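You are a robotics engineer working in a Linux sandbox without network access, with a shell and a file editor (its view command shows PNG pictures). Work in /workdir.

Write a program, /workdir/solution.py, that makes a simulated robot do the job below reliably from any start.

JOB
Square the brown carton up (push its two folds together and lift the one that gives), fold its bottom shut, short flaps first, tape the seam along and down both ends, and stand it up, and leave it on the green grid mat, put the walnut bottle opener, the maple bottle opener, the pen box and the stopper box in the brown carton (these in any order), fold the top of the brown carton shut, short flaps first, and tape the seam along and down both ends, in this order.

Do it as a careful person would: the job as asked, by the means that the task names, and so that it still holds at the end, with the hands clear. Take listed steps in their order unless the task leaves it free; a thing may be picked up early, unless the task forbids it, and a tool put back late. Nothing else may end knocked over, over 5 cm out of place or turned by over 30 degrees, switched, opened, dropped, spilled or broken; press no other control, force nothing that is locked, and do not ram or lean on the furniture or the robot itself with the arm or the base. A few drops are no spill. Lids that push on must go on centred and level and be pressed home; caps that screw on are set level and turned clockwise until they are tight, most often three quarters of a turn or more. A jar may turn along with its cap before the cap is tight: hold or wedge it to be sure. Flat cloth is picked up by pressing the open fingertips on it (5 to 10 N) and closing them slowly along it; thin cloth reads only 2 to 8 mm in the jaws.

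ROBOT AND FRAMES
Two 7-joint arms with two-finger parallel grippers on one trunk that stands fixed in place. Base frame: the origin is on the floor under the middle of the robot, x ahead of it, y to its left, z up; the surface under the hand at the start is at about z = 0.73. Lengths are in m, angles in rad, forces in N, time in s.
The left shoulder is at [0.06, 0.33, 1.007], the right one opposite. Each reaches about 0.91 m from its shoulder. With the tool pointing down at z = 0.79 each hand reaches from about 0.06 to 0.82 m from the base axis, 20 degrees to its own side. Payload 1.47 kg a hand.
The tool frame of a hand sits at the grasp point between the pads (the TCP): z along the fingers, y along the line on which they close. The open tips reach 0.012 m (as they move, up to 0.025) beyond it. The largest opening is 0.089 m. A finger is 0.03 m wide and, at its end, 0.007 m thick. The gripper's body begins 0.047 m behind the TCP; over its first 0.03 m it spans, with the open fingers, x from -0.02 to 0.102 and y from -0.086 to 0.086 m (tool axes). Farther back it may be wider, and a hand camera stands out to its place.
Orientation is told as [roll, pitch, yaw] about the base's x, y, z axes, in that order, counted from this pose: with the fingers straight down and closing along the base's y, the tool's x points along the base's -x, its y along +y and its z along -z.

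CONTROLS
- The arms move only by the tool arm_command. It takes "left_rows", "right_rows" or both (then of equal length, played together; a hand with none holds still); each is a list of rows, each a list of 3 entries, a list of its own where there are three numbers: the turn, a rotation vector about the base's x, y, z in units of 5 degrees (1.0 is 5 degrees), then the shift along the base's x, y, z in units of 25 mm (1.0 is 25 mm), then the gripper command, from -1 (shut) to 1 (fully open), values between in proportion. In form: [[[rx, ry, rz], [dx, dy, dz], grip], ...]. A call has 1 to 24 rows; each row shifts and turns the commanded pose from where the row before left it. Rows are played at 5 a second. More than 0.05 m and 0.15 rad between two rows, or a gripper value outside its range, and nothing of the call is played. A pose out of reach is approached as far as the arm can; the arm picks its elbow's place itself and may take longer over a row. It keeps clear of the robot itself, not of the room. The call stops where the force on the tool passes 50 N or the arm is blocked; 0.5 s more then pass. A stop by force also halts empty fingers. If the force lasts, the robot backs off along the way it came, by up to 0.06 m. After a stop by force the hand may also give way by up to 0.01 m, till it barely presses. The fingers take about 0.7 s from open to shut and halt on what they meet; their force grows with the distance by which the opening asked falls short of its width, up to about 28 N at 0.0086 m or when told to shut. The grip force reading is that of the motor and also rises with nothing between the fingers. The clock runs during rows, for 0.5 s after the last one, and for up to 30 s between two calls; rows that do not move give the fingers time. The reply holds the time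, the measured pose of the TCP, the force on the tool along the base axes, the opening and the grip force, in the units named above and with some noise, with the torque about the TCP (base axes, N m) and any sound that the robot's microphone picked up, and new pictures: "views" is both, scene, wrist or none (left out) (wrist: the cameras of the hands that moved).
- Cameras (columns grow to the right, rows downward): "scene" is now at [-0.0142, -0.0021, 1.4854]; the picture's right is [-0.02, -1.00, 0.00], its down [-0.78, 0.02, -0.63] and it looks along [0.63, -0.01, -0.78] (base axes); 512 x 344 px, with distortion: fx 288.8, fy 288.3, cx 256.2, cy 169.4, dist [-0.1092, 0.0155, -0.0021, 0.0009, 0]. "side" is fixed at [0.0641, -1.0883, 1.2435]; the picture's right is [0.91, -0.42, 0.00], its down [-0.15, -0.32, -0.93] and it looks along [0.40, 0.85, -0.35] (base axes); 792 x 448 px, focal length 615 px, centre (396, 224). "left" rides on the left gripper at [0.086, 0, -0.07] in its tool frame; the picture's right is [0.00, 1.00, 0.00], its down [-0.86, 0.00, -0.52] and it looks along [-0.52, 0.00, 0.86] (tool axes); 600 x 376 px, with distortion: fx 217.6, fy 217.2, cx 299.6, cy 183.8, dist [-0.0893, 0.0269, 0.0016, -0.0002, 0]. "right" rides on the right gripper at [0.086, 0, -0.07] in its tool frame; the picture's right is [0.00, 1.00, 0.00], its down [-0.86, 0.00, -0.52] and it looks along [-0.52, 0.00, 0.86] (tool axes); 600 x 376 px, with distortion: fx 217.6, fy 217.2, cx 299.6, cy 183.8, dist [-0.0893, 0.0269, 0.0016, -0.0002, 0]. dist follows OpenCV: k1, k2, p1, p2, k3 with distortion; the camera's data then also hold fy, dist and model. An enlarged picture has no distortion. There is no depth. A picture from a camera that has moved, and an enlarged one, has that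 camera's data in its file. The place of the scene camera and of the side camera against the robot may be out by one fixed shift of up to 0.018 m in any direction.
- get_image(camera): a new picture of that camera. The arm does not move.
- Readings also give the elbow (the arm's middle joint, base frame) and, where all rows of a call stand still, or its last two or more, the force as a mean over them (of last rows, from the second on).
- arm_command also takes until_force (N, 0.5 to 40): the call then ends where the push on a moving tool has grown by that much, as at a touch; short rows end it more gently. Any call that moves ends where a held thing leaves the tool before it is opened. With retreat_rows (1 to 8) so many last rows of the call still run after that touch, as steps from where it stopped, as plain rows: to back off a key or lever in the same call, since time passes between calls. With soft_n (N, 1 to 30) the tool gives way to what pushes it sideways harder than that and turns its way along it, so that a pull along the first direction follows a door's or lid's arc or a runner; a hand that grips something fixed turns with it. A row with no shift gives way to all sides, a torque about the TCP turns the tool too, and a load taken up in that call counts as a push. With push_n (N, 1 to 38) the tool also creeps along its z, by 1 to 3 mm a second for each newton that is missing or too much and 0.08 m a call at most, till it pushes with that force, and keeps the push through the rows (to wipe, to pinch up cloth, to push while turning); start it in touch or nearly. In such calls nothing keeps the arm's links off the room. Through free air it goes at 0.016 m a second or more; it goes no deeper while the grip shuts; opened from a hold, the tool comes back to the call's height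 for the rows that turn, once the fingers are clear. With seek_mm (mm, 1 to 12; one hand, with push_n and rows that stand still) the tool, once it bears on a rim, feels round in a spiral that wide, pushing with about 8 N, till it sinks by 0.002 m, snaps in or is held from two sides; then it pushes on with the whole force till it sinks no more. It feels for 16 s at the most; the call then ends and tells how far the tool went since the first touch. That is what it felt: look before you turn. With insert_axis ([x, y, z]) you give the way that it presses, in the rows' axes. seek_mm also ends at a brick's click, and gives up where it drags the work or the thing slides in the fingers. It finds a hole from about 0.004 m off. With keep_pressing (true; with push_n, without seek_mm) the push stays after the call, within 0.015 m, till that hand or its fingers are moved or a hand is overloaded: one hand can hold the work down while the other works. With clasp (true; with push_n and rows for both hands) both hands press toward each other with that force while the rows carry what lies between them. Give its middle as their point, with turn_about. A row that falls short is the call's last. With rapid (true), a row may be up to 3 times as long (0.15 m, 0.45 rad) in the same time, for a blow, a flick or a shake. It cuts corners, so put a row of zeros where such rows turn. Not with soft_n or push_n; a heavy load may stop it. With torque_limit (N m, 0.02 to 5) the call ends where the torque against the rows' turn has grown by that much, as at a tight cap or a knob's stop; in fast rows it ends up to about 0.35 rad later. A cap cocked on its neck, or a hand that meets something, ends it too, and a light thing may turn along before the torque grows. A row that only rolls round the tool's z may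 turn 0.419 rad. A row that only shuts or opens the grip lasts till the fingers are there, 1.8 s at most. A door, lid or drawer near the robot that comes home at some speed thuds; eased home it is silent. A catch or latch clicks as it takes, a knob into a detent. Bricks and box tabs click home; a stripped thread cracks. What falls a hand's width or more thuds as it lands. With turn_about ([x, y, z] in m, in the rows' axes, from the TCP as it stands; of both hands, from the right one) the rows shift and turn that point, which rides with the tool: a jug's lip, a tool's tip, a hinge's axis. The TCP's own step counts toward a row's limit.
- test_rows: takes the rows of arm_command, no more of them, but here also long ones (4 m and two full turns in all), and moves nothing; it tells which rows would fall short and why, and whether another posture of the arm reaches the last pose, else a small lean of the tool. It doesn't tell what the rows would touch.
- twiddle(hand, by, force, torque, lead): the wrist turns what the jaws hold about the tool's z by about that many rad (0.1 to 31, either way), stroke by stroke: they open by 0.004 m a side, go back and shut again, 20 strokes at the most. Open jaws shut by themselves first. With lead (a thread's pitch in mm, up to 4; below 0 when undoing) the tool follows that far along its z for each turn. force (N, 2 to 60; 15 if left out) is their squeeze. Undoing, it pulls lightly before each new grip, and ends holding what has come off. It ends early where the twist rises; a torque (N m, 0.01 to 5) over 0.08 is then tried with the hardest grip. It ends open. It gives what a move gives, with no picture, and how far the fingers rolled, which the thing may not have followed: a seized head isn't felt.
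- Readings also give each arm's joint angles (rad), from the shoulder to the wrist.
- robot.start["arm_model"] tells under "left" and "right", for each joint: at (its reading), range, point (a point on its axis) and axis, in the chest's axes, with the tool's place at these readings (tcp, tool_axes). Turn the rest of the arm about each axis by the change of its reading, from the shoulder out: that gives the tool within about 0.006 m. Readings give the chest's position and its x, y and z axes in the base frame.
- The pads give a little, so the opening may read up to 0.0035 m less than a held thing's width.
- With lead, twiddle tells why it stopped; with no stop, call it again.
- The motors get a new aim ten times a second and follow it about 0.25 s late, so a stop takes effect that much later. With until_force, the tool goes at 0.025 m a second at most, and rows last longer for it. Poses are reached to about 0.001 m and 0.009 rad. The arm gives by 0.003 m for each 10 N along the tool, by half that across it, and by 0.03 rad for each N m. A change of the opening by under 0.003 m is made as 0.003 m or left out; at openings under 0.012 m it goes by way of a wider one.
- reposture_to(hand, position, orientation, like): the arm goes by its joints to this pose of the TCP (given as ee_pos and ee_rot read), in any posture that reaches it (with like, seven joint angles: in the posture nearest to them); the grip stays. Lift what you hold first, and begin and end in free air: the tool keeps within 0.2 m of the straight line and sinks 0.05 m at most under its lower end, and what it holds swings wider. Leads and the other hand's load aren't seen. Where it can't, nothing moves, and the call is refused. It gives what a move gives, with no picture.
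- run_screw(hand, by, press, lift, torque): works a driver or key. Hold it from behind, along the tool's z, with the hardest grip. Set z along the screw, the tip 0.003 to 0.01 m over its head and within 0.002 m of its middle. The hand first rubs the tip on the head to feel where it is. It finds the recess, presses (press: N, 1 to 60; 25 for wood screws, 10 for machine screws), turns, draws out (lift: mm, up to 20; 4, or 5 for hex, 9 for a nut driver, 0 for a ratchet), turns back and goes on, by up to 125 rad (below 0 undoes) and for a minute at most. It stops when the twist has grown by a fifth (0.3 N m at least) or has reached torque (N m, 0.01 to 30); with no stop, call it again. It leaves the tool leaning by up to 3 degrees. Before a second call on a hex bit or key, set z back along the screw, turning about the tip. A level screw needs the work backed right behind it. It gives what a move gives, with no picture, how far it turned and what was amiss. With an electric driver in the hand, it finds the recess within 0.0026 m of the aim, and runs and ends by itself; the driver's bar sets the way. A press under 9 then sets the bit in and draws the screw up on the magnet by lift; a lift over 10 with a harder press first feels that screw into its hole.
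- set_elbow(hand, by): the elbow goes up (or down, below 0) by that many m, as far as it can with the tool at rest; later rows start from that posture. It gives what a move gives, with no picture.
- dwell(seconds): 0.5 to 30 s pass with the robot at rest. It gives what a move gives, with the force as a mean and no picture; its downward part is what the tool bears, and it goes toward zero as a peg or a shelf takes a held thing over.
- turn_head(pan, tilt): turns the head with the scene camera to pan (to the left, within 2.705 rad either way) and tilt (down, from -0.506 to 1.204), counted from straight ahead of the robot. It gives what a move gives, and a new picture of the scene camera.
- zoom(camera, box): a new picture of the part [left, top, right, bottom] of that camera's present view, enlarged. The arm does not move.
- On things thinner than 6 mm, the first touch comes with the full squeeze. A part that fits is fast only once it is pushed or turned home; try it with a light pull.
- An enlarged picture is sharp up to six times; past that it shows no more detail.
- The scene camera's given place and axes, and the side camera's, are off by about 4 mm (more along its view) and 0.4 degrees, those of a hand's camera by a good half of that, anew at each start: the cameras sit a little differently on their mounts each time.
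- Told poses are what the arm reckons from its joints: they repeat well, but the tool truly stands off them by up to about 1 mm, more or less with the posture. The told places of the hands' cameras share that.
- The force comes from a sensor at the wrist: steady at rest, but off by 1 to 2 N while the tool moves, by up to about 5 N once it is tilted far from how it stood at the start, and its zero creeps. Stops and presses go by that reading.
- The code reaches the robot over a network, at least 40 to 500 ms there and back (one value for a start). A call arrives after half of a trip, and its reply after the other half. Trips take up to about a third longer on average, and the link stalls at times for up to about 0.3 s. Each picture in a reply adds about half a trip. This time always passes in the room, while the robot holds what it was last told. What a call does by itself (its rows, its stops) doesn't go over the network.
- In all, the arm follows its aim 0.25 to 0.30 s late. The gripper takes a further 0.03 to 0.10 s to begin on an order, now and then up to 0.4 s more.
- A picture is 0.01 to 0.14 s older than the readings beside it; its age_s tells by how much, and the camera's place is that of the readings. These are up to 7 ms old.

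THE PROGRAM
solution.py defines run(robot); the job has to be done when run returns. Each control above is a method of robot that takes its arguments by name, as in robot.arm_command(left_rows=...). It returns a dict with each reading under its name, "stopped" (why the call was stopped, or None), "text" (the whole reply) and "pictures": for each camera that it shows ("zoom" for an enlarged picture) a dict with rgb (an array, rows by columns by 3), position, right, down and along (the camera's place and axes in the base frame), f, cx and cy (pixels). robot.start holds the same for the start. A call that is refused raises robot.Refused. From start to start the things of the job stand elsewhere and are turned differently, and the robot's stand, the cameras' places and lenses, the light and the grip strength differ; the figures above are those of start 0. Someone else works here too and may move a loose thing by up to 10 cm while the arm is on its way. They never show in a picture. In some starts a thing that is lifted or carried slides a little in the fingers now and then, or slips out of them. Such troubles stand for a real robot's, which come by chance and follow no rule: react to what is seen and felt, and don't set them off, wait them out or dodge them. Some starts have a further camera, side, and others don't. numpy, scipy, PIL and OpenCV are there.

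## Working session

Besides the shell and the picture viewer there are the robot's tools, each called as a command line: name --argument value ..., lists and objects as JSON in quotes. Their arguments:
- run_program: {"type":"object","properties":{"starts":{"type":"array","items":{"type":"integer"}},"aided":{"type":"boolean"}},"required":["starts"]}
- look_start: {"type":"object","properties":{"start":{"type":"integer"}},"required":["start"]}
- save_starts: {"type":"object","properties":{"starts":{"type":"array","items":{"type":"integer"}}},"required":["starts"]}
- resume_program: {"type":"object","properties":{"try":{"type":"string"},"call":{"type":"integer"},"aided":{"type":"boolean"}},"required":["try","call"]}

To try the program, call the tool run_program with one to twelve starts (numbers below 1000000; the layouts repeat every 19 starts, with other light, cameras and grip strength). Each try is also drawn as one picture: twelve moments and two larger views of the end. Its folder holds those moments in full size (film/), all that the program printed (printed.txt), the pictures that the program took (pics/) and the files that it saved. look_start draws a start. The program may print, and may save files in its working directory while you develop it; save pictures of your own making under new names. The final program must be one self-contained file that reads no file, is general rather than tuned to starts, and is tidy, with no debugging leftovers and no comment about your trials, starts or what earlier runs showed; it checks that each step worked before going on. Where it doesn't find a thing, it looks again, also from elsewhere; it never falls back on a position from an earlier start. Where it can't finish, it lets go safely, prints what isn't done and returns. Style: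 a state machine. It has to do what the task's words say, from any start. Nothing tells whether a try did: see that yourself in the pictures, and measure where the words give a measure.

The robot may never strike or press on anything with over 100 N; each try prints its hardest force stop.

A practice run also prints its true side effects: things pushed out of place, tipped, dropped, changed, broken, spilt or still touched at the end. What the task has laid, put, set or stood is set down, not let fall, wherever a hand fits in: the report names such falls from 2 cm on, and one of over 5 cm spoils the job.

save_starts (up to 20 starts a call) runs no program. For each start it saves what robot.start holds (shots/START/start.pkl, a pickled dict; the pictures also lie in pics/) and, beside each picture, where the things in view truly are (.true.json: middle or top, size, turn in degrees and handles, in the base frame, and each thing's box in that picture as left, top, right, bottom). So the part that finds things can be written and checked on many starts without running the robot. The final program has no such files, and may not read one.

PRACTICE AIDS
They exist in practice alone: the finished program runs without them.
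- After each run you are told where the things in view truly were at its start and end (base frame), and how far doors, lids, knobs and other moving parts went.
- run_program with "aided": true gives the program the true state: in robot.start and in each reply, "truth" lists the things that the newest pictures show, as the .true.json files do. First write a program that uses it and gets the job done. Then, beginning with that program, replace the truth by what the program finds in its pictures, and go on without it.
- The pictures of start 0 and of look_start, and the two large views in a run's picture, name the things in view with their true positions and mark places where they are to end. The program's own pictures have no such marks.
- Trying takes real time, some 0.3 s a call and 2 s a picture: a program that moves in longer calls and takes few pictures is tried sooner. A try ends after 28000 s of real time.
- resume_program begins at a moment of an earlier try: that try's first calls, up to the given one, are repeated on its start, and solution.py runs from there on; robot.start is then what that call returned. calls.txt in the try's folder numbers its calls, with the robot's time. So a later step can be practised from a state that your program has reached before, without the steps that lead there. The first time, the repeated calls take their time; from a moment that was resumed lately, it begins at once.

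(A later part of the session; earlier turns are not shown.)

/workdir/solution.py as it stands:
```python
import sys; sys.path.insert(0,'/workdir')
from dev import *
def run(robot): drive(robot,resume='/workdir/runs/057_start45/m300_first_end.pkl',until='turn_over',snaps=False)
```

```bash
cd /workdir && wc -l src/*.py && cat tools/build.py
```

```text
  378 src/a_base.py
  107 src/b_things.py
  325 src/c_eyes.py
  747 src/d_job.py
 1557 total
"""src/*.py -> main.py (development); with 'final', also -> solution.py without the DEV lines"""
import glob,sys
s=''.join(open(f).read() for f in sorted(glob.glob('/workdir/src/*.py')))
open('/workdir/main.py','w').write(s)
if 'final' in sys.argv: open('/workdir/solution.py','w').write(''.join(l for l in s.splitlines(True) if '# DEV' not in l))
```

```bash
cd /workdir && cat src/a_base.py
```

```text
"""Squares, tapes, fills and closes a carton with two arms and a tape gun."""
import re
from collections import Counter, namedtuple
from contextlib import suppress
from itertools import product

import cv2
import numpy as np
from scipy import ndimage
from scipy.optimize import least_squares
from scipy.spatial.transform import Rotation

DEG = np.pi / 180
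EX, EY, EZ = np.eye(3)
HANDS = ('left', 'right')
SIDE = {'left': 1, 'right': -1}
HAND_DOWN = np.diag([-1.0, 1.0, -1.0])
WIDEST = 0.089
FINGER_HALF = 0.015
WRIST, REACH = 0.247, 0.705
TABLE = 0.73

# The carton, between the middles of its boards.
HALF_LONG, HALF_WIDE, HALF_HIGH, FLAP, BOARD = 0.1118, 0.077, 0.048, 0.076, 0.0036
TOP, END = HALF_HIGH + BOARD / 2, HALF_LONG + BOARD / 2
ON_FLAPS = TABLE + FLAP + HALF_HIGH
WORK_YAW = 15
MAT = (0.3, 0.45)

# The tape gun in its own frame: x from the handle to the nose, z up as it lies.
GUN_HEIGHT = 0.029
GUN_GRASP = np.array([-0.0605, -0.017, 0.003])
GUN_ROLLER = np.array([0.141, -0.051, 0.0])
ROLLER_RADIUS = 0.012


class Trouble(Exception):
    """A step did not go as planned."""


# ---------------------------------------------------------------- geometry

def vec(*numbers):
    return np.array(numbers, float)


def unit(v):
    return v / (np.linalg.norm(v, axis=-1, keepdims=True) + 1e-12)


def sin(degrees):
    return np.sin(degrees * DEG)


def cos(degrees):
    return np.cos(degrees * DEG)


def turn(axis, degrees):
    return Rotation.from_rotvec(np.asarray(axis, float) * degrees * DEG).as_matrix()


def turn_vector(rotation):
    return Rotation.from_matrix(rotation).as_rotvec()


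def tool(along, camera):
    """The hand's axes, with its fingers along one direction and its camera toward another."""
    z = unit(along)
    x = unit(camera - z * (camera @ z))
    return np.column_stack([x, np.cross(z, x), z])


def leaning(camera, toward, degrees):
    """A hand that points down, with its wrist leaning toward a level direction."""
    return turn(unit(np.cross(EZ, toward)), degrees) @ tool(-EZ, camera)


def tip_reach(width):
    """How far the fingertips stand beyond the TCP at an opening."""
    return np.interp(width, [0, 0.03, 0.05, 0.07, WIDEST], [0.025, 0.025, 0.023, 0.019, 0.012])


class Place:
    """A level frame: where a thing is and how it is turned."""

    def __init__(self, x, y, z, yaw, shear=90.0):
        self.point, self.yaw, self.shear = vec(x, y, z), yaw, shear
        self.axes = turn(EZ, yaw)
        self.ex, self.ey, _ = self.axes.T

    def at(self, x, y, z):
        return self.point + self.axes @ vec(x, y, z)

    def local(self, points):
        return (points - self.point) @ self.axes


# ---------------------------------------------------------------- motion

# Joint angles about which the arms work.
POSTURE = {
    'park': {'left': [-0.3, 0.0, 0.0, 2.1, 0.0, 1.0, -0.6], 'right': [0.3, 0.0, 0.0, 2.1, 0.0, 1.0, 0.6]},
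    'lookout': {'left': [0.5, 0.0, -0.2, 1.9, 0.0, 1.2, -2.6], 'right': [-0.3, 0.1, 0.0, 1.8, 0.0, 1.3, 2.7]},
    'fold': {'left': [0.5, 0.6, 0.1, 1.6, 0.0, 0.9, 2.2], 'right': [0.0, 0.5, -0.2, 1.8, 0.1, 1.1, 1.4]},
    'upend': [-0.2, 0.5, 1.2, 2.4, 0.3, -0.8, -1.8],
    'pinch': {'left': [0.3, 0.6, 0.3, 1.3, 0.0, 0.9, 0.8], 'right': [0.0, 0.4, 0.0, 1.5, 0.0, 1.1, 0.0]},
    'gun': [-0.3, 0.3, 0.0, 1.8, 0.0, 0.9, 2.5],
    'tape': [-0.2, 0.3, -0.2, 2.15, 0.05, -0.7, 0.8],
    'fill': [-0.3, 0.2, 0.0, 1.8, 0.0, 1.1, 0.0],
    'clasp': {'left': [0.6, 0.3, -0.3, 2.3, 1.9, 1.1, -2.5], 'right': [-0.6, 0.9, 0.4, 1.4, 0.6, 1.5, -2.2]},
}
PARK = {'left': vec(0.36, 0.52, 1.12), 'right': vec(0.36, -0.56, 1.12)}
LOOKOUT = {'left': vec(0.45, 0.05, 1.06), 'right': vec(0.48, -0.52, 1.06)}


class Chain:
    """The kinematics of one arm, used to pick postures that keep clear of the joints' limits."""

    def __init__(self, model, chest, chest_axes):
        self.zero = np.array(model['at'])
        self.low, self.high = np.array(model['range']).T
        self.points = chest + np.array(model['point']) @ chest_axes
        self.axes = np.array(model['axis']) @ chest_axes
        self.tcp = chest + np.array(model['tcp']) @ chest_axes
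        self.tool = (np.array(model['tool_axes']) @ chest_axes).T

    def forward(self, joints):
        turns = Rotation.from_rotvec(self.axes * (joints - self.zero)[:, None]).as_matrix()
        rotation, shift, points, axes = np.eye(3), np.zeros(3), [], []
        for point, axis, turned in zip(self.points, self.axes, turns):
            points.append(rotation @ point + shift)
            axes.append(rotation @ axis)
            shift, rotation = shift + rotation @ (point - turned @ point), rotation @ turned
        tcp = rotation @ self.tcp + shift
        jacobian = np.vstack([np.cross(axes, tcp - points).T, 0.3 * np.array(axes).T])
        return tcp, rotation @ self.tool, jacobian, points

    def room(self, joints):
        return np.minimum(joints - self.low, self.high - joints).min()

    def solve(self, point, axes, seed, ease=True):
        """The joint angles near the seed that reach a pose, eased off their limits; None if there are none."""
        joints = np.clip(seed, self.low, self.high)
        for count in range(0 if ease else 15, 60):
            tcp, rotation, jacobian, _ = self.forward(joints)
            error = np.r_[point - tcp, 0.3 * turn_vector(axes @ rotation.T)]
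            if count >= 15 and np.linalg.norm(error) < 3e-4:
                return joints
            away = 2 * (np.clip(joints, self.low + 0.2, self.high - 0.2) - joints) * (count < 15)
            if ease and count >= 15:
                jacobian = jacobian * (np.abs(joints - np.clip(joints, self.low + 0.03, self.high - 0.03)) == 0)
            inverse = jacobian.T @ np.linalg.inv(jacobian @ jacobian.T + 1e-4 * np.eye(6))
            step = inverse @ (error - jacobian @ away) + away
            joints = np.clip(joints + step * min(1, 0.3 / (np.abs(step).max() + 1e-9)), self.low, self.high)
        return None


class Aim:
    """A waypoint of a hand; what is left out stays as it is."""

    def __init__(self, point=None, axes=None, width=None, rows=1):
        self.point, self.axes, self.width, self.rows = point, axes, width, rows


class Arms:
    """Keeps the commanded poses of the hands and turns waypoints into rows."""

    def __init__(self, robot):
        self.robot = robot
        self.reading = robot.start
        chest = np.array(robot.start['chest position']), np.array(robot.start['chest axes'])
        self.chain = {hand: Chain(robot.start['arm_model'][hand], *chest) for hand in HANDS}
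        self.point, self.axes, self.loads = {}, {}, {}
        self.sounds = ''
        self.opening = {hand: self.width(hand) for hand in HANDS}
        for hand in HANDS:
            self.sync(hand)

    def pose(self, hand):
        turned = Rotation.from_euler('xyz', self.reading[hand + '_ee_rot']).as_matrix()
        return np.array(self.reading[hand + '_ee_pos']), turned @ HAND_DOWN

    def force(self, hand):
        return np.array(self.reading[hand + '_ft_force'])

    def width(self, hand):
        return self.reading[hand + '_gripper_width']

    def joints(self, hand):
        return np.array(self.reading[hand + '_joint angles'])

    def spare_reach(self, hand, aim):
        """How much farther from the shoulder the wrist could be in a pose."""
        return REACH - np.linalg.norm(aim.point - WRIST * aim.axes[:, 2] - self.chain[hand].points[1])

    def balls(self, camera):
        """Balls (x, y, z, radius) that cover those parts of the arms that a camera may see."""
        balls = []
        for hand in HANDS:
            point, axes = self.pose(hand)
            half, tip = self.width(hand) / 2, tip_reach(self.width(hand))
            parts = [(x, side * (half + y), z, radius) for side in (1, -1) for x in (-0.009, 0.009) for y, z, radius in
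                     ((0.003, tip - 0.005, 0.01), (0.004, tip - 0.017, 0.011), (0.008, tip - 0.032, 0.015),
                      (0.018, -0.035, 0.02), (0.02, -0.055, 0.025))]
            if camera != hand:
                parts += [(0, 0, z, 0.06) for z in (-0.095, -0.13, -0.17, -0.21)] + [(0.085, 0, -0.09, 0.04)]
                joints = self.chain[hand].forward(self.joints(hand))[3]
                balls += [(*centre, 0.075) for first, last in zip(joints, joints[1:]) for centre in np.linspace(first, last, 7)]
            balls += [(*(point + axes @ part[:3]), part[3]) for part in parts]
        return np.array(balls)

    def heard(self, sound):
        """Whether a sound was picked up since this was last asked."""
        sounds, self.sounds = self.sounds, ''
        return sound in sounds

    def sync(self, hand):
        self.point[hand], self.axes[hand] = self.pose(hand)

    def _rows(self, paths, step, swing):
        """Cuts the paths into rows; each row comes with the state that it ends in."""
        state = {hand: (self.point[hand], self.axes[hand], self.opening[hand]) for hand in paths}
        rows = {hand: [] for hand in paths}
        for index in range(max(map(len, paths.values()))):
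            legs, count = {}, 1
            for hand, path in paths.items():
                aim = path[index] if index < len(path) else Aim()
                point, axes, width = state[hand]
                shift = np.zeros(3) if aim.point is None else aim.point - point
                twist = np.zeros(3) if aim.axes is None else turn_vector(aim.axes @ axes.T)
                legs[hand] = shift, twist, width if aim.width is None else aim.width
                length = max(np.linalg.norm(shift) / step, np.linalg.norm(twist) / swing)
                count = max(count, aim.rows, int(np.ceil(length - 1e-6)))
            for hand, (shift, twist, width) in legs.items():
                grip = float(np.clip(2 * width / WIDEST - 1, -1, 1))
                row = [(twist / count / (5 * DEG)).tolist(), (shift / count / 0.025).tolist(), grip]
                for _ in range(count):
                    point, axes, _ = state[hand]
                    state[hand] = point + shift / count, turn(twist, 1 / count / DEG) @ axes, width
                    rows[hand].append((row, state[hand]))
        return rows

    def move(self, step=0.04, swing=0.12, rest=0, touch=None, **paths):
        """Runs each named hand through its waypoints. Tells whether a touch ended the move."""
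        paths = {hand: list(path) for hand, path in paths.items()}
        if rest:
            longest = max(map(len, paths.values()))
            for path in paths.values():
                path += [Aim()] * (longest - len(path)) + [Aim(rows=rest)]
        rows = self._rows(paths, step, swing)
        options = {} if touch is None else {'until_force': touch}
        for first in range(0, max(map(len, rows.values())), 24):
            part = {hand: rows[hand][first:first + 24] for hand in rows}
            self.reading = self.robot.arm_command(**{hand + '_rows': [row for row, _ in part[hand]] for hand in part}, **options)
            self.sounds += ' '.join(re.findall('^heard.*', self.reading['text'], re.MULTILINE))
            for hand in part:
                self.point[hand], self.axes[hand], self.opening[hand] = part[hand][-1][1]
            why = self.reading['stopped']
            if why:
                for hand in HANDS:
                    self.sync(hand)
            self.check_loads()
            if why:
                if 'left the tool' in why:
                    reached = first + int(re.search(r'\d+', why).group()) - 1
                    return self.move(step, swing, 0, touch,
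                                     **{hand: [Aim(*state) for _, state in rows[hand][reached:]] for hand in rows})
                if touch is None:
                    raise Trouble(why)
                return True
            for hand in part:
                self._check_arrival(hand)
        return False

    def check_loads(self):
        for hand, (name, width) in list(self.loads.items()):
            if self.width(hand) < width / 2:
                del self.loads[hand]
                raise Trouble(f'the {name} slipped out of the {hand} hand')

    def _check_arrival(self, hand):
        slack = 0.005 + 0.0008 * np.linalg.norm(self.force(hand))
        miss = np.linalg.norm(self.pose(hand)[0] - self.point[hand])
        if miss > slack:
            self.sync(hand)
            if miss > 0.03:
                raise Trouble(f'the {hand} hand fell short by {miss:.3f} m')

    def go(self, hand, *path, **options):
        return self.move(**{hand: path}, **options)

    def shift(self, hand, by, **options):
        return self.go(hand, Aim(self.point[hand] + by), **options)

    def grasp(self, hand, name, least, most):
        """Shuts the fingers on a thing of a known width, which from then on is watched for slipping out."""
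        self.go(hand, Aim(width=0, rows=5))
        if not least < self.width(hand) < most:
            raise Trouble(f'the {hand} hand did not get hold of the {name}')
        self.loads[hand] = name, self.width(hand)

    def release(self, hand, width):
        self.loads.pop(hand, None)
        self.go(hand, Aim(width=width, rows=4))

    def approach(self, newtons=6, **paths):
        """A slow move on which nothing ought to be met."""
        if self.move(step=0.005, swing=0.05, touch=newtons, **paths):
            raise Trouble('a hand met something on its way')

    def wind(self, hand, aim, **options):
        """Goes straight to a pose in free air, rolling the wrist the way round that keeps it off its limit."""
        point, axes, chain = self.point[hand], self.axes[hand], self.chain[hand]
        normal = np.cross(axes[:, 2], aim.axes[:, 2])
        tilt = np.arctan2(np.linalg.norm(normal), axes[:, 2] @ aim.axes[:, 2]) / DEG
        normal = unit(normal)
        roll = turn_vector((turn(normal, tilt) @ axes).T @ aim.axes)[2] / DEG

        def path(degrees):
            return [Aim(point + (aim.point - point) * k, turn(normal, tilt * k) @ axes @ turn(EZ, degrees * k), aim.width)
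                    for k in np.linspace(0, 1, int(abs(degrees) / 25) + 2)[1:]]

        def room(waypoints):
            joints = self.joints(hand)
            for waypoint in waypoints:
                joints = chain.solve(waypoint.point, waypoint.axes, joints, ease=False)
                if joints is None:
                    return -1.0
            return chain.high[6] - abs(joints[6])

        short, long = path(roll), path(roll - np.copysign(360, roll))
        self.go(hand, *(short if room(short) >= min(0.3, room(long)) else long), **options)

    def swing_to(self, hand, point, axes, like, splits=3):
        """Goes by the joints to a pose in free air, in a posture like the given one; in parts, if it would swing wide."""
        chain, start = self.chain[hand], self.joints(hand)
        solved = chain.solve(point, axes, np.array(like))
        goal = np.array(like) if solved is None else solved
        way = np.array([chain.forward(joints)[0] for joints in np.linspace(start, goal, 9)])
        sag = way[[0, -1], 2].min() - way[:, 2].min()
        bow = np.linalg.norm(way - np.linspace(way[0], way[-1], 9), axis=1).max()
        if not splits or solved is None or (sag < 0.025 and bow < 0.2):
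            angles = Rotation.from_matrix(axes @ HAND_DOWN).as_euler('xyz')
            try:
                self.reading = self.robot.reposture_to(
                    hand=hand, position=point.tolist(), orientation=angles.tolist(), like=goal.tolist())
            except self.robot.Refused:
                if not splits:
                    raise
            else:
                self.sync(hand)
                self.check_loads()
                if self.reading['stopped']:
                    raise Trouble(f"a change of posture was stopped: {self.reading['stopped']}")
                return
        between = (start + goal) / 2
        between += np.linalg.pinv(chain.forward(between)[2][:3]) @ ((sag + 0.03) * EZ)
        self.swing_to(hand, *chain.forward(between)[:2], between, splits - 1)
        self.swing_to(hand, point, axes, goal, splits - 1)

    def park(self, *hands):
        for hand in hands:
            self.swing_to(hand, PARK[hand], tool(-EZ, EX), POSTURE['park'][hand])

    def press(self, hand, way, newtons, free, stiffness, most):
        """Creeps along a direction till the push over the free reading is as asked. Returns the way gone."""
        gone = 0.0
        for _ in range(14):
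            lack = newtons + (self.force(hand) - free) @ way
            if -0.4 * newtons < lack < 0.2 * newtons:
                return gone
            step = np.clip(lack / stiffness, -0.004, 0.004)
            gone += step
            if gone > most:
                break
            self.shift(hand, step * way, rest=2)
        raise Trouble(f'the {hand} hand found nothing to press on')
```

```bash
cd /workdir && sed -n 1,380p src/d_job.py
```

```text
# ---------------------------------------------------------------- the job

STEPS = ('square the carton', 'fold and tape its bottom', 'stand it up on the mat',
         *(f'put the {name} in' for name in GOODS), 'fold and tape its top', 'leave the tape gun in its place')

# The state that takes over after trouble in a state; any other state is tried again.
FALLBACK = {
    'survey': 'review_mat',
    **dict.fromkeys(('make_room', 'square', 'upend', 'overfold'), 'review'),
    **dict.fromkeys(('short_flaps', 'long_flaps', 'shut', 'check_tape', 'turn_over', 'shift_carton'), 'review_carton'),
    **dict.fromkeys(('first_end', 'seam', 'last_end', 'down_end'), 'leave_seam'),
    **dict.fromkeys(('take_gun', 'put_gun'), 'review_gun'),
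    **dict.fromkeys(('pick', 'fetch', 'stow'), 'review_goods'),
}
MOST_VISITS = 7


class Job:
    """The state machine: each state is a method that returns the name of the next one."""

    def __init__(self, robot):
        self.robot = robot
        self.arms = Arms(robot)
        self.eyes = Eyes(robot, self.arms)
        self.visits = Counter()
        self.done = set()
        self.mat = self.box = self.work = None
        self.upright = self.holding_flaps = False
        # The gun: where it lies and belongs; the hand's pose on it, as planned with and as first seen.
        self.gun = self.gun_home = self.hold = self.first_seen = None
        # Taping: each hand's force in free air, the height at which the roller presses, and where the seam ends.
        self.free = {}
        self.ride = self.far = None
        # The goods still to pack and their places; a free spot within easy reach; how the present one is held.
        self.waiting, self.goods = list(GOODS), {}
        self.spot = self.choice = self.held = None

    def step(self, state):
        where = state, self.upright, len(self.waiting)
        self.visits[where] += 1
        if self.visits[where] > MOST_VISITS:
            return 'give_up'
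        try:
            return getattr(self, state)()
        except (Trouble, self.robot.Refused) as trouble:
            print(f'{state}: {trouble}')
            return FALLBACK.get(state, state)

    # -- after trouble

    def back_off(self, *hands):
        """Lowers what the hands hold till it stands, opens them a little, draws them back and parks them."""
        arms = self.arms
        for hand in hands:
            arms.sync(hand)
            if arms.loads.pop(hand, None):
                arms.shift(hand, (TABLE - arms.point[hand][2]) * EZ, step=0.005, touch=4)
        arms.move(**{hand: [Aim(width=min(arms.width(hand) + 0.02, WIDEST), rows=4)] for hand in hands})
        back = {hand: arms.point[hand] - 0.04 * arms.axes[hand][:, 2] for hand in hands if arms.point[hand][2] < 1.04}
        if back:
            with suppress(Trouble, self.robot.Refused):
                arms.move(step=0.02, **{hand: [Aim(point), Aim(vec(*point[:2], max(1.04, point[2])))] for hand, point in back.items()})
        arms.park(*hands)

    def review_mat(self):
        for hand in HANDS[::-1]:
            self.arms.swing_to(hand, LOOKOUT[hand], HAND_DOWN, POSTURE['lookout'][hand])
        return 'survey'

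    def review(self):
        """Sees how far the carton has been opened and stood up."""
        self.back_off(*HANDS)
        self.box = self.eyes.any_carton(self.mat)
        if self.box.point[2] > TABLE:
            return 'overfold'
        return 'upend' if self.box.shear > 35 else 'make_room'

    def review_carton(self):
        """Sees where the carton stands and how far its flaps are folded."""
        self.back_off(*HANDS)
        self.holding_flaps = False
        self.box, flaps = self.eyes.standing_carton(self.box, OPEN, SHORTS_IN, HALF_SHUT, SHUT, camera='any')
        if abs(self.box.shear - 90) > 8 and max(flaps) < 25 and not self.upright:
            return 'overfold'
        if apart(self.box, self.work) > 0.03:
            return 'shift_carton'
        if self.upright and self.waiting:
            return 'pick'
        if min(flaps) > 75:
            return 'check_tape'
        return 'shut' if min(flaps) > 22 else 'short_flaps'

    def review_gun(self):
        if 'right' in self.arms.loads:
            return 'put_gun'
        self.back_off('right')
        self.gun = self.eyes.gun(self.gun_home, (0.25, 0.3), 'scene' if self.holding_flaps else 'any')
        return 'take_gun'

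    def review_goods(self):
        arms, name = self.arms, self.waiting[0]
        if 'left' in arms.loads:
            arms.go('left', Aim(vec(*arms.point['left'][:2], self.hub()[2])), step=0.02)
            return 'fetch'
        over_carton = clearance(self.box, (2 * HALF_WIDE, 2 * HALF_LONG), arms.point['left'][None]) < 0.02
        self.back_off('left')
        try:
            self.goods[name] = self.find_good(name)
        except Trouble:
            if not over_carton:
                raise
            print(f'the {name} fell over the carton and is not on the table')
            self.done.add(f'put the {self.waiting.pop(0)} in')
        return 'review_carton'

    def give_up(self):
        """Sets down what the hands hold and takes them away."""
        last = [move for hand, move in zip(HANDS, (self.fetch, self.put_gun)) if hand in self.arms.loads]
        for move in (*last, lambda: self.back_off(*HANDS)):
            with suppress(Trouble, self.robot.Refused):
                move()
        print('Not done:', '; '.join(step for step in STEPS if step not in self.done))
        return 'stop'

    # -- looking round

    def see_carton(self, *expected):
        """Finds the standing carton anew; it has to be square, at the work place, and its upper flaps about as expected."""
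        box, flaps = self.eyes.standing_carton(self.box, *expected)
        self.box = Place(*box.point, box.yaw)
        if abs(box.shear - 90) > 8 or np.abs(flaps - np.array(expected)).min(axis=0).max() > 25:
            raise Trouble('the carton is not folded as it should be')
        if apart(box, self.work) > 0.035:
            raise Trouble('the carton is not at the work place')
        return self.box

    def find_good(self, name):
        return self.eyes.good(name, Place(*self.mat.at(0.04, 0.38, 0), 0), (0.28, 0.33), 'any')

    def survey(self):
        """Sees the mat with each hand's camera from both sides, which trues the cameras."""
        arms, eyes = self.arms, self.eyes
        lane = {'left': 0.05, 'right': -0.3}
        arms.move(**{hand: [Aim(vec(0.45, lane[hand], 1.03), HAND_DOWN, WIDEST)] for hand in HANDS})
        views = [eyes.glance(hand) for hand in HANDS]
        for hand in HANDS:
            arms.swing_to(hand, vec(0.62, lane[hand], 1.03), tool(-EZ, EX), POSTURE['park'][hand])
            views.append(eyes.glance(hand))
        arms.park(*HANDS)
        eyes.face_table()
        self.mat = eyes.calibrate(views)
        return 'find_things'

    def find_things(self):
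        self.goods = {name: self.find_good(name) for name in GOODS}
        self.gun = self.gun_home = self.eyes.gun(Place(*self.mat.at(0, -0.35, 0), 0), (0.2, 0.16), 'any')
        self.box = Place(*self.mat.at(0, 0.075, 0), 0)
        return 'make_room'

    def obstacles(self):
        shapes = [good_shape(name, place) for name, place in self.goods.items()] + [gun_shape(self.gun_home)]
        return np.vstack([footprint(shape) for shape in shapes])

    def goods_edge(self):
        """The y of the goods' rightmost corner."""
        return min(good_shape(name, place)[0][:, 1].min() for name, place in self.goods.items())

    def work_place(self, slack, z):
        """Where both hands reach the carton best, at most some way before the middle of the mat, and clear of the goods."""
        x, y, _ = self.mat.point
        return Place(np.clip(0.55, x - slack, x + 0.04),
                     np.clip(-0.15, y - 0.04, min(y + 0.09, self.goods_edge() - 0.145)), z, WORK_YAW)

    # -- squaring

    def make_room(self):
        """Slides the flat carton till there is room for the fingers at both of its folds."""
        arms, mat, obstacles = self.arms, self.mat.point, self.obstacles()
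        flat = self.box = self.eyes.flat_carton(self.box, 'any')
        centre = flat.at(0, (FOLD['left'] + FOLD['right']) / 2, 0)

        def moved(x, y, yaw):
            return Place(*(centre + vec(x, y, 0)), flat.yaw + yaw)

        def room(place):
            away = FLAT[1] / 2 + 0.023
            gaps = [clearance(Place(*place.at(0, side * away, 0), place.yaw), (0.1, 0.03), obstacles) for side in (1, -1)]
            return min(*gaps, arms.spare_reach('left', Aim(place.at(0, away, 0.17), HAND_DOWN)))

        def depth(place):
            return prism(place, rectangle(*FLAT), 0, 0)[:, 0].max()

        def merit(slide):
            place = moved(*slide)
            swept = min(clearance(moved(*(share * slide)), FLAT, obstacles) for share in (0.25, 0.5, 0.75, 1))
            if swept < least or depth(place) > deepest or place.point[0] < mat[0] - 0.09:
                return -1
            return min(room(place), 0.016) - 0.04 * np.linalg.norm(slide[:2]) - 0.0001 * abs(slide[2]) - 0.00005 * abs(place.yaw)

        now = moved(0, 0, 0)
        if room(now) > 0.005:
            return 'square'
        least, deepest = min(0.005, clearance(now, FLAT, obstacles)), max(depth(now), mat[0] + 0.14)
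        goal = moved(*max(vec(*product(np.arange(-0.1, 0.045, 0.01), np.arange(-0.08, 0.085, 0.01), range(-16, 17, 4))), key=merit))
        if room(goal) < room(now) + 0.003:
            if room(now) > 0:
                return 'square'
            raise Trouble('there is no room at the folds of the flat carton')
        top = (2 * BOARD + tip_reach(0.08)) * EZ
        arms.go('right', Aim(centre + 0.2 * EZ, tool(-EZ, flat.ex), 0.08), Aim(centre + top + 0.03 * EZ))
        arms.go('right', Aim(centre + top + 0.004 * EZ), step=0.015, rest=3)
        arms.press('right', -EZ, 8, arms.force('right'), 2500, 0.015)
        arms.go('right', Aim(arms.point['right'] + goal.point - centre, tool(-EZ, goal.ex)), step=0.005, swing=0.03)
        arms.shift('right', 0.15 * EZ)
        arms.park('right')
        return 'make_room'

    def square(self):
        arms, mat, flat = self.arms, self.mat.point, self.box
        for hand in HANDS:
            out = SIDE[hand] * flat.ey
            arms.swing_to(hand, flat.at(0, FOLD[hand], 0.17) + 0.02 * out, tool(-EZ, out), POSTURE['fold'][hand])
        fold = {hand: flat.at(0, FOLD[hand], 0) for hand in HANDS}
        out = {hand: SIDE[hand] * flat.ey for hand in HANDS}
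        if apart(flat, self.eyes.flat_carton(flat, 'left')) > 0.012:
            raise Trouble('the flat carton has been moved')
        arms.move(**{hand: [Aim(fold[hand] + 0.021 * out[hand] + 0.08 * EZ, width=0.05)] for hand in HANDS})
        arms.approach(**{hand: [Aim(fold[hand] + 0.021 * out[hand] + 0.025 * EZ)] for hand in HANDS})
        arms.shift('left', -0.003 * out['left'])
        if not arms.shift('right', -0.026 * out['right'], step=0.001, touch=4):
            raise Trouble('the folds were not where they were seen')
        arms.shift('right', -0.005 * out['right'], rest=2)

        contact = vec(-0.015, 0, 0.018)
        axes = dict(arms.axes)
        offset = {hand: arms.point[hand] + axes[hand] @ contact - fold[hand] for hand in HANDS}
        corner = flat.at(0, -0.11, 0)
        left_end = min(self.goods_edge() - 0.065, max(0.0, mat[1] + 0.11))
        stage = vec(np.clip(0.57 + 0.4 * left_end, mat[0] - 0.08, mat[0] + 0.09), left_end - 0.22, TABLE)

        def hold(opened, raised, lean, carried):
            """Both hands at the folds, with the carton opened and its front wall raised about their corner."""
            yaw = turn(EZ, -flat.yaw * carried)
            along, pivot = yaw @ flat.ey, corner + (stage - corner) * carried
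            left = pivot + yaw @ offset['left'] + 0.22 * (cos(raised) * along + sin(raised) * EZ)
            right = pivot + yaw @ offset['right'] + 0.15 * (sin(opened - raised) * EZ - cos(opened - raised) * along)
            left_axes, right_axes = turn(np.cross(EZ, along), lean) @ yaw @ axes['left'], yaw @ axes['right']
            return Aim(left - left_axes @ contact, left_axes), Aim(right - right_axes @ contact, right_axes)

        keys = vec([0, 0, 0, 0], [30, 30, 4, 0], [38, 38, 6, 0.1], [60, 40, 10, 0.6], [90, 45, 10, 1],
                   [115, 52, 10, 1], [105, 42, 14, 1], [98, 25, 22, 1], [95, 8, 24, 1])
        for begin, end in zip(keys, keys[1:]):
            count = int(np.abs((end - begin) * [1, 1, 1, 40]).max() / 2.5) + 1
            left, right = zip(*(hold(*key) for key in np.linspace(begin, end, count + 1)[1:]))
            arms.move(left=left, right=right)
        arms.shift('right', -0.06 * EY, step=0.004)
        arms.shift('left', 0.025 * EY, step=0.003)
        arms.move(left=[Aim(arms.point['left'] + vec(0, 0.03, 0.12)), Aim(arms.point['left'] + vec(-0.05, 0.12, 0.25))],
                  right=[Aim(arms.point['right'] + vec(0, -0.03, 0.08)), Aim(arms.point['right'] + vec(0, -0.1, 0.15))])
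        arms.park('right')
        self.box = Place(stage[0], stage[1] + 0.11, TABLE, 0, 60)
        return 'upend'

    def upend(self):
        """Takes the lying carton by its upper bottom flap and stands it on its top flaps."""
        arms = self.arms
        box = self.eyes.lying_carton(self.box)
        if box.shear < 35:
            raise Trouble('the carton has not stayed open')
        hinge = box.at(-HALF_HIGH, 0.04 - HALF_WIDE * cos(box.shear), 0.15 * sin(box.shear) + 0.005)

        def pitched(degrees):
            return box.axes @ turn(EY, degrees) @ turn(EZ, -45) @ tool(EX, -EY)

        flap = hinge + box.axes @ vec(-0.064, 0, 0.003)
        raised = hinge + box.axes @ turn(EY, 25) @ vec(-0.064, 0, 0)
        ahead = pitched(25)[:, 2]
        arms.swing_to('left', vec(0.52, flap[1] + 0.03, 1.02), pitched(25), POSTURE['upend'])
        arms.go('left', Aim(flap - 0.07 * ahead + 0.07 * EZ, width=0.08), Aim(flap - 0.06 * ahead), Aim(flap), step=0.02)
        arms.go('left', *(Aim(flap + (raised - flap) * k, width=0.08 * (1 - k), rows=2) for k in (0.25, 0.5, 0.75, 1)),
                rest=4)
        x = 0.06 + max(self.mat.point[0] - 0.085, min(box.point[0], 0.55)) - box.point[0]
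        y = 0.07 - HALF_WIDE * cos(box.shear)
        arms.go('left', Aim(raised + 0.02 * box.ex + 0.07 * EZ, pitched(45)), Aim(box.at(x - 0.02, y, 0.27), pitched(80)),
                Aim(box.at(x + 0.005, y, 0.27), pitched(100)), step=0.01, swing=0.05)
        arms.go('left', Aim(box.at(x + 0.005, y, 0.249)), Aim(box.at(x, y, 0.239), pitched(90)), step=0.005, swing=0.05)
        arms.go('left', Aim(width=0.04, rows=4), Aim(box.at(x, y + 0.05, 0.30)), Aim(box.at(x - 0.05, y + 0.25, 0.33)), step=0.025)
        centre = box.at(x - HALF_WIDE * sin(box.shear), y - 0.04, ON_FLAPS - TABLE)
        self.box = Place(*centre, box.yaw, box.shear)
        return 'overfold'

    def overfold(self):
        """Bends the upright creases past square, so that they stay so, and sets the carton at the work place."""
        arms = self.arms
        box, _ = self.eyes.standing_carton(self.box, OPEN)

        def hold(place, lift):
            axes = turn(EZ, place.shear - 90) @ leaning(place.ex, -place.ex, 15)
            return {hand: Aim(place.at(0, SIDE[hand] * HALF_LONG, 0.101 + lift), axes) for hand in HANDS}

        for hand, aim in hold(box, 0.085).items():
            arms.swing_to(hand, aim.point, aim.axes, POSTURE['pinch'][hand])
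        arms.move(step=0.02, **{hand: [Aim(width=0.05, rows=2), aim, Aim(width=0, rows=5)] for hand, aim in hold(box, 0).items()})
        work = self.work_place(0.06, box.point[2])
        near = box.point - 0.02 * EX
        keys = [hold(box, 0.01)] + [hold(Place(*near, box.yaw, shear), 0.01) for shear in (140, 90)]
        keys += [hold(Place(*(near + (work.point - near) * k), box.yaw + (work.yaw - box.yaw) * k), 0.01)
                 for k in np.linspace(0.2, 1, 5)]
        arms.move(step=0.015, swing=0.06, **{hand: [key[hand] for key in keys] for hand in HANDS})
        arms.move(step=0.005, **{hand: [aim, Aim(width=0.04, rows=4)] for hand, aim in hold(work, 0).items()})
        arms.move(step=0.02, **{hand: [aim] for hand, aim in hold(work, 0.06).items()})
        self.box = self.work = work
        return 'short_flaps'

    # -- flaps

    def short_flaps(self):
        """Folds both short flaps against each other; the right hand's open fingers end holding both down."""
        arms = self.arms
        box = self.see_carton(OPEN, SHORTS_IN)
        self.done.add('square the carton')

        def on_flap(side, x, angle, radius, gap):
            """A point over the outer face of a short flap."""
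            gap += BOARD / 2
            return box.at(x, side * (HALF_LONG - radius * sin(angle) + gap * cos(angle)),
                          HALF_HIGH - 0.004 + radius * cos(angle) + gap * sin(angle))

        def left(angle, radius=0.0, gap=0.0):
            lean = np.interp(angle, [40, 90], [20, 38])
            axes = leaning(box.ey, box.ey, lean)
            tip = on_flap(1, 0.018, angle, radius + 0.041, gap + FINGER_HALF * abs(cos(angle + lean)))
            return Aim(tip - tip_reach(0) * axes[:, 2], axes, 0)

        def right(angle, radius=0.0, gap=0.0):
            tip = on_flap(-1, 0.018, angle, radius + np.interp(angle, [0, 55, 90], [0.047, 0.056, 0.067]), gap)
            return Aim(tip + WIDEST / 2 * box.ey + tip_reach(WIDEST) * EZ, tool(-EZ, box.ex), WIDEST)

        arms.wind('left', Aim(box.at(0.018, HALF_LONG + 0.06, 0.19), left(0).axes, 0))
        arms.wind('right', right(0, 0.1, 0.015))
        arms.move(left=[left(0, 0.06, 0.02)], right=[right(0, 0.065, 0.015)])
        arms.move(left=[left(0, 0, 0.015)], right=[right(0, 0, 0.015)], step=0.02)
        both = np.linspace(0, 55, 12)
        arms.move(left=[left(a) for a in both], right=[right(a) for a in both])
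        arms.go('left', *(left(a) for a in np.linspace(60, 96, 8)))
        arms.go('right', *(right(a) for a in np.linspace(60, 93, 8)), rest=2)
        arms.go('left', Aim(arms.point['left'] + 0.02 * EZ + 0.01 * box.ey), Aim(box.at(0.0, HALF_LONG + 0.06, 0.15)), step=0.02)
        return 'long_flaps'

    def crease(self, hand, angle, back=0.0, lift=0.0, width=None):
        """A hand at the end of a long flap: the left hand takes the near one, the right hand the far one."""
        side, box = SIDE[hand], self.box
        roll = turn(box.ey, side * angle)
        axes = roll @ leaning(side * box.ey, side * box.ey, 57)
        point = box.at(-side * HALF_WIDE, side * 0.106, HALF_HIGH) + roll @ (0.064 * EZ)
        return Aim(point - back * axes[:, 2] + lift * EZ, axes, width)

    def long_flaps(self):
        """Creases each long flap with a pinch, so that it stays leaning in over the short ones."""
        arms, box = self.arms, self.box
        for hand in HANDS:
            if hand == 'right':
                arms.go(hand, Aim(arms.point[hand] + 0.11 * EZ), self.crease(hand, 18, 0.0, 0.06, 0.07), step=0.03)
            arms.go(hand, self.crease(hand, 18, 0.015, 0.05, 0.07), self.crease(hand, 18), Aim(width=0, rows=5), step=0.02)
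            arms.go(hand, *(self.crease(hand, angle) for angle in np.linspace(22, 68, 11)))
        arms.move(**{hand: [self.crease(hand, angle) for angle in np.linspace(63, 42, 5)] for hand in HANDS})
        arms.move(step=0.02, **{hand: [Aim(width=0.03, rows=3), self.crease(hand, 42, 0.08)] for hand in HANDS})
        arms.move(**{hand: [Aim(box.at(0, SIDE[hand] * 0.24, 0.2), leaning(box.ex, SIDE[hand] * box.ey, 20))] for hand in HANDS})
        return 'shut'

    def shut(self):
        """Presses both long flaps flat with the left hand's fingers astride the seam, and holds them so."""
        arms = self.arms
        box = self.see_carton(HALF_SHUT, SHUT)
        axes = leaning(-box.ey, box.ey, 40)

        def astride(angle, lift=0.0):
            width = min(WIDEST, 2 * (HALF_WIDE - 0.057 * sin(angle) + BOARD / 2 * cos(angle)))
```

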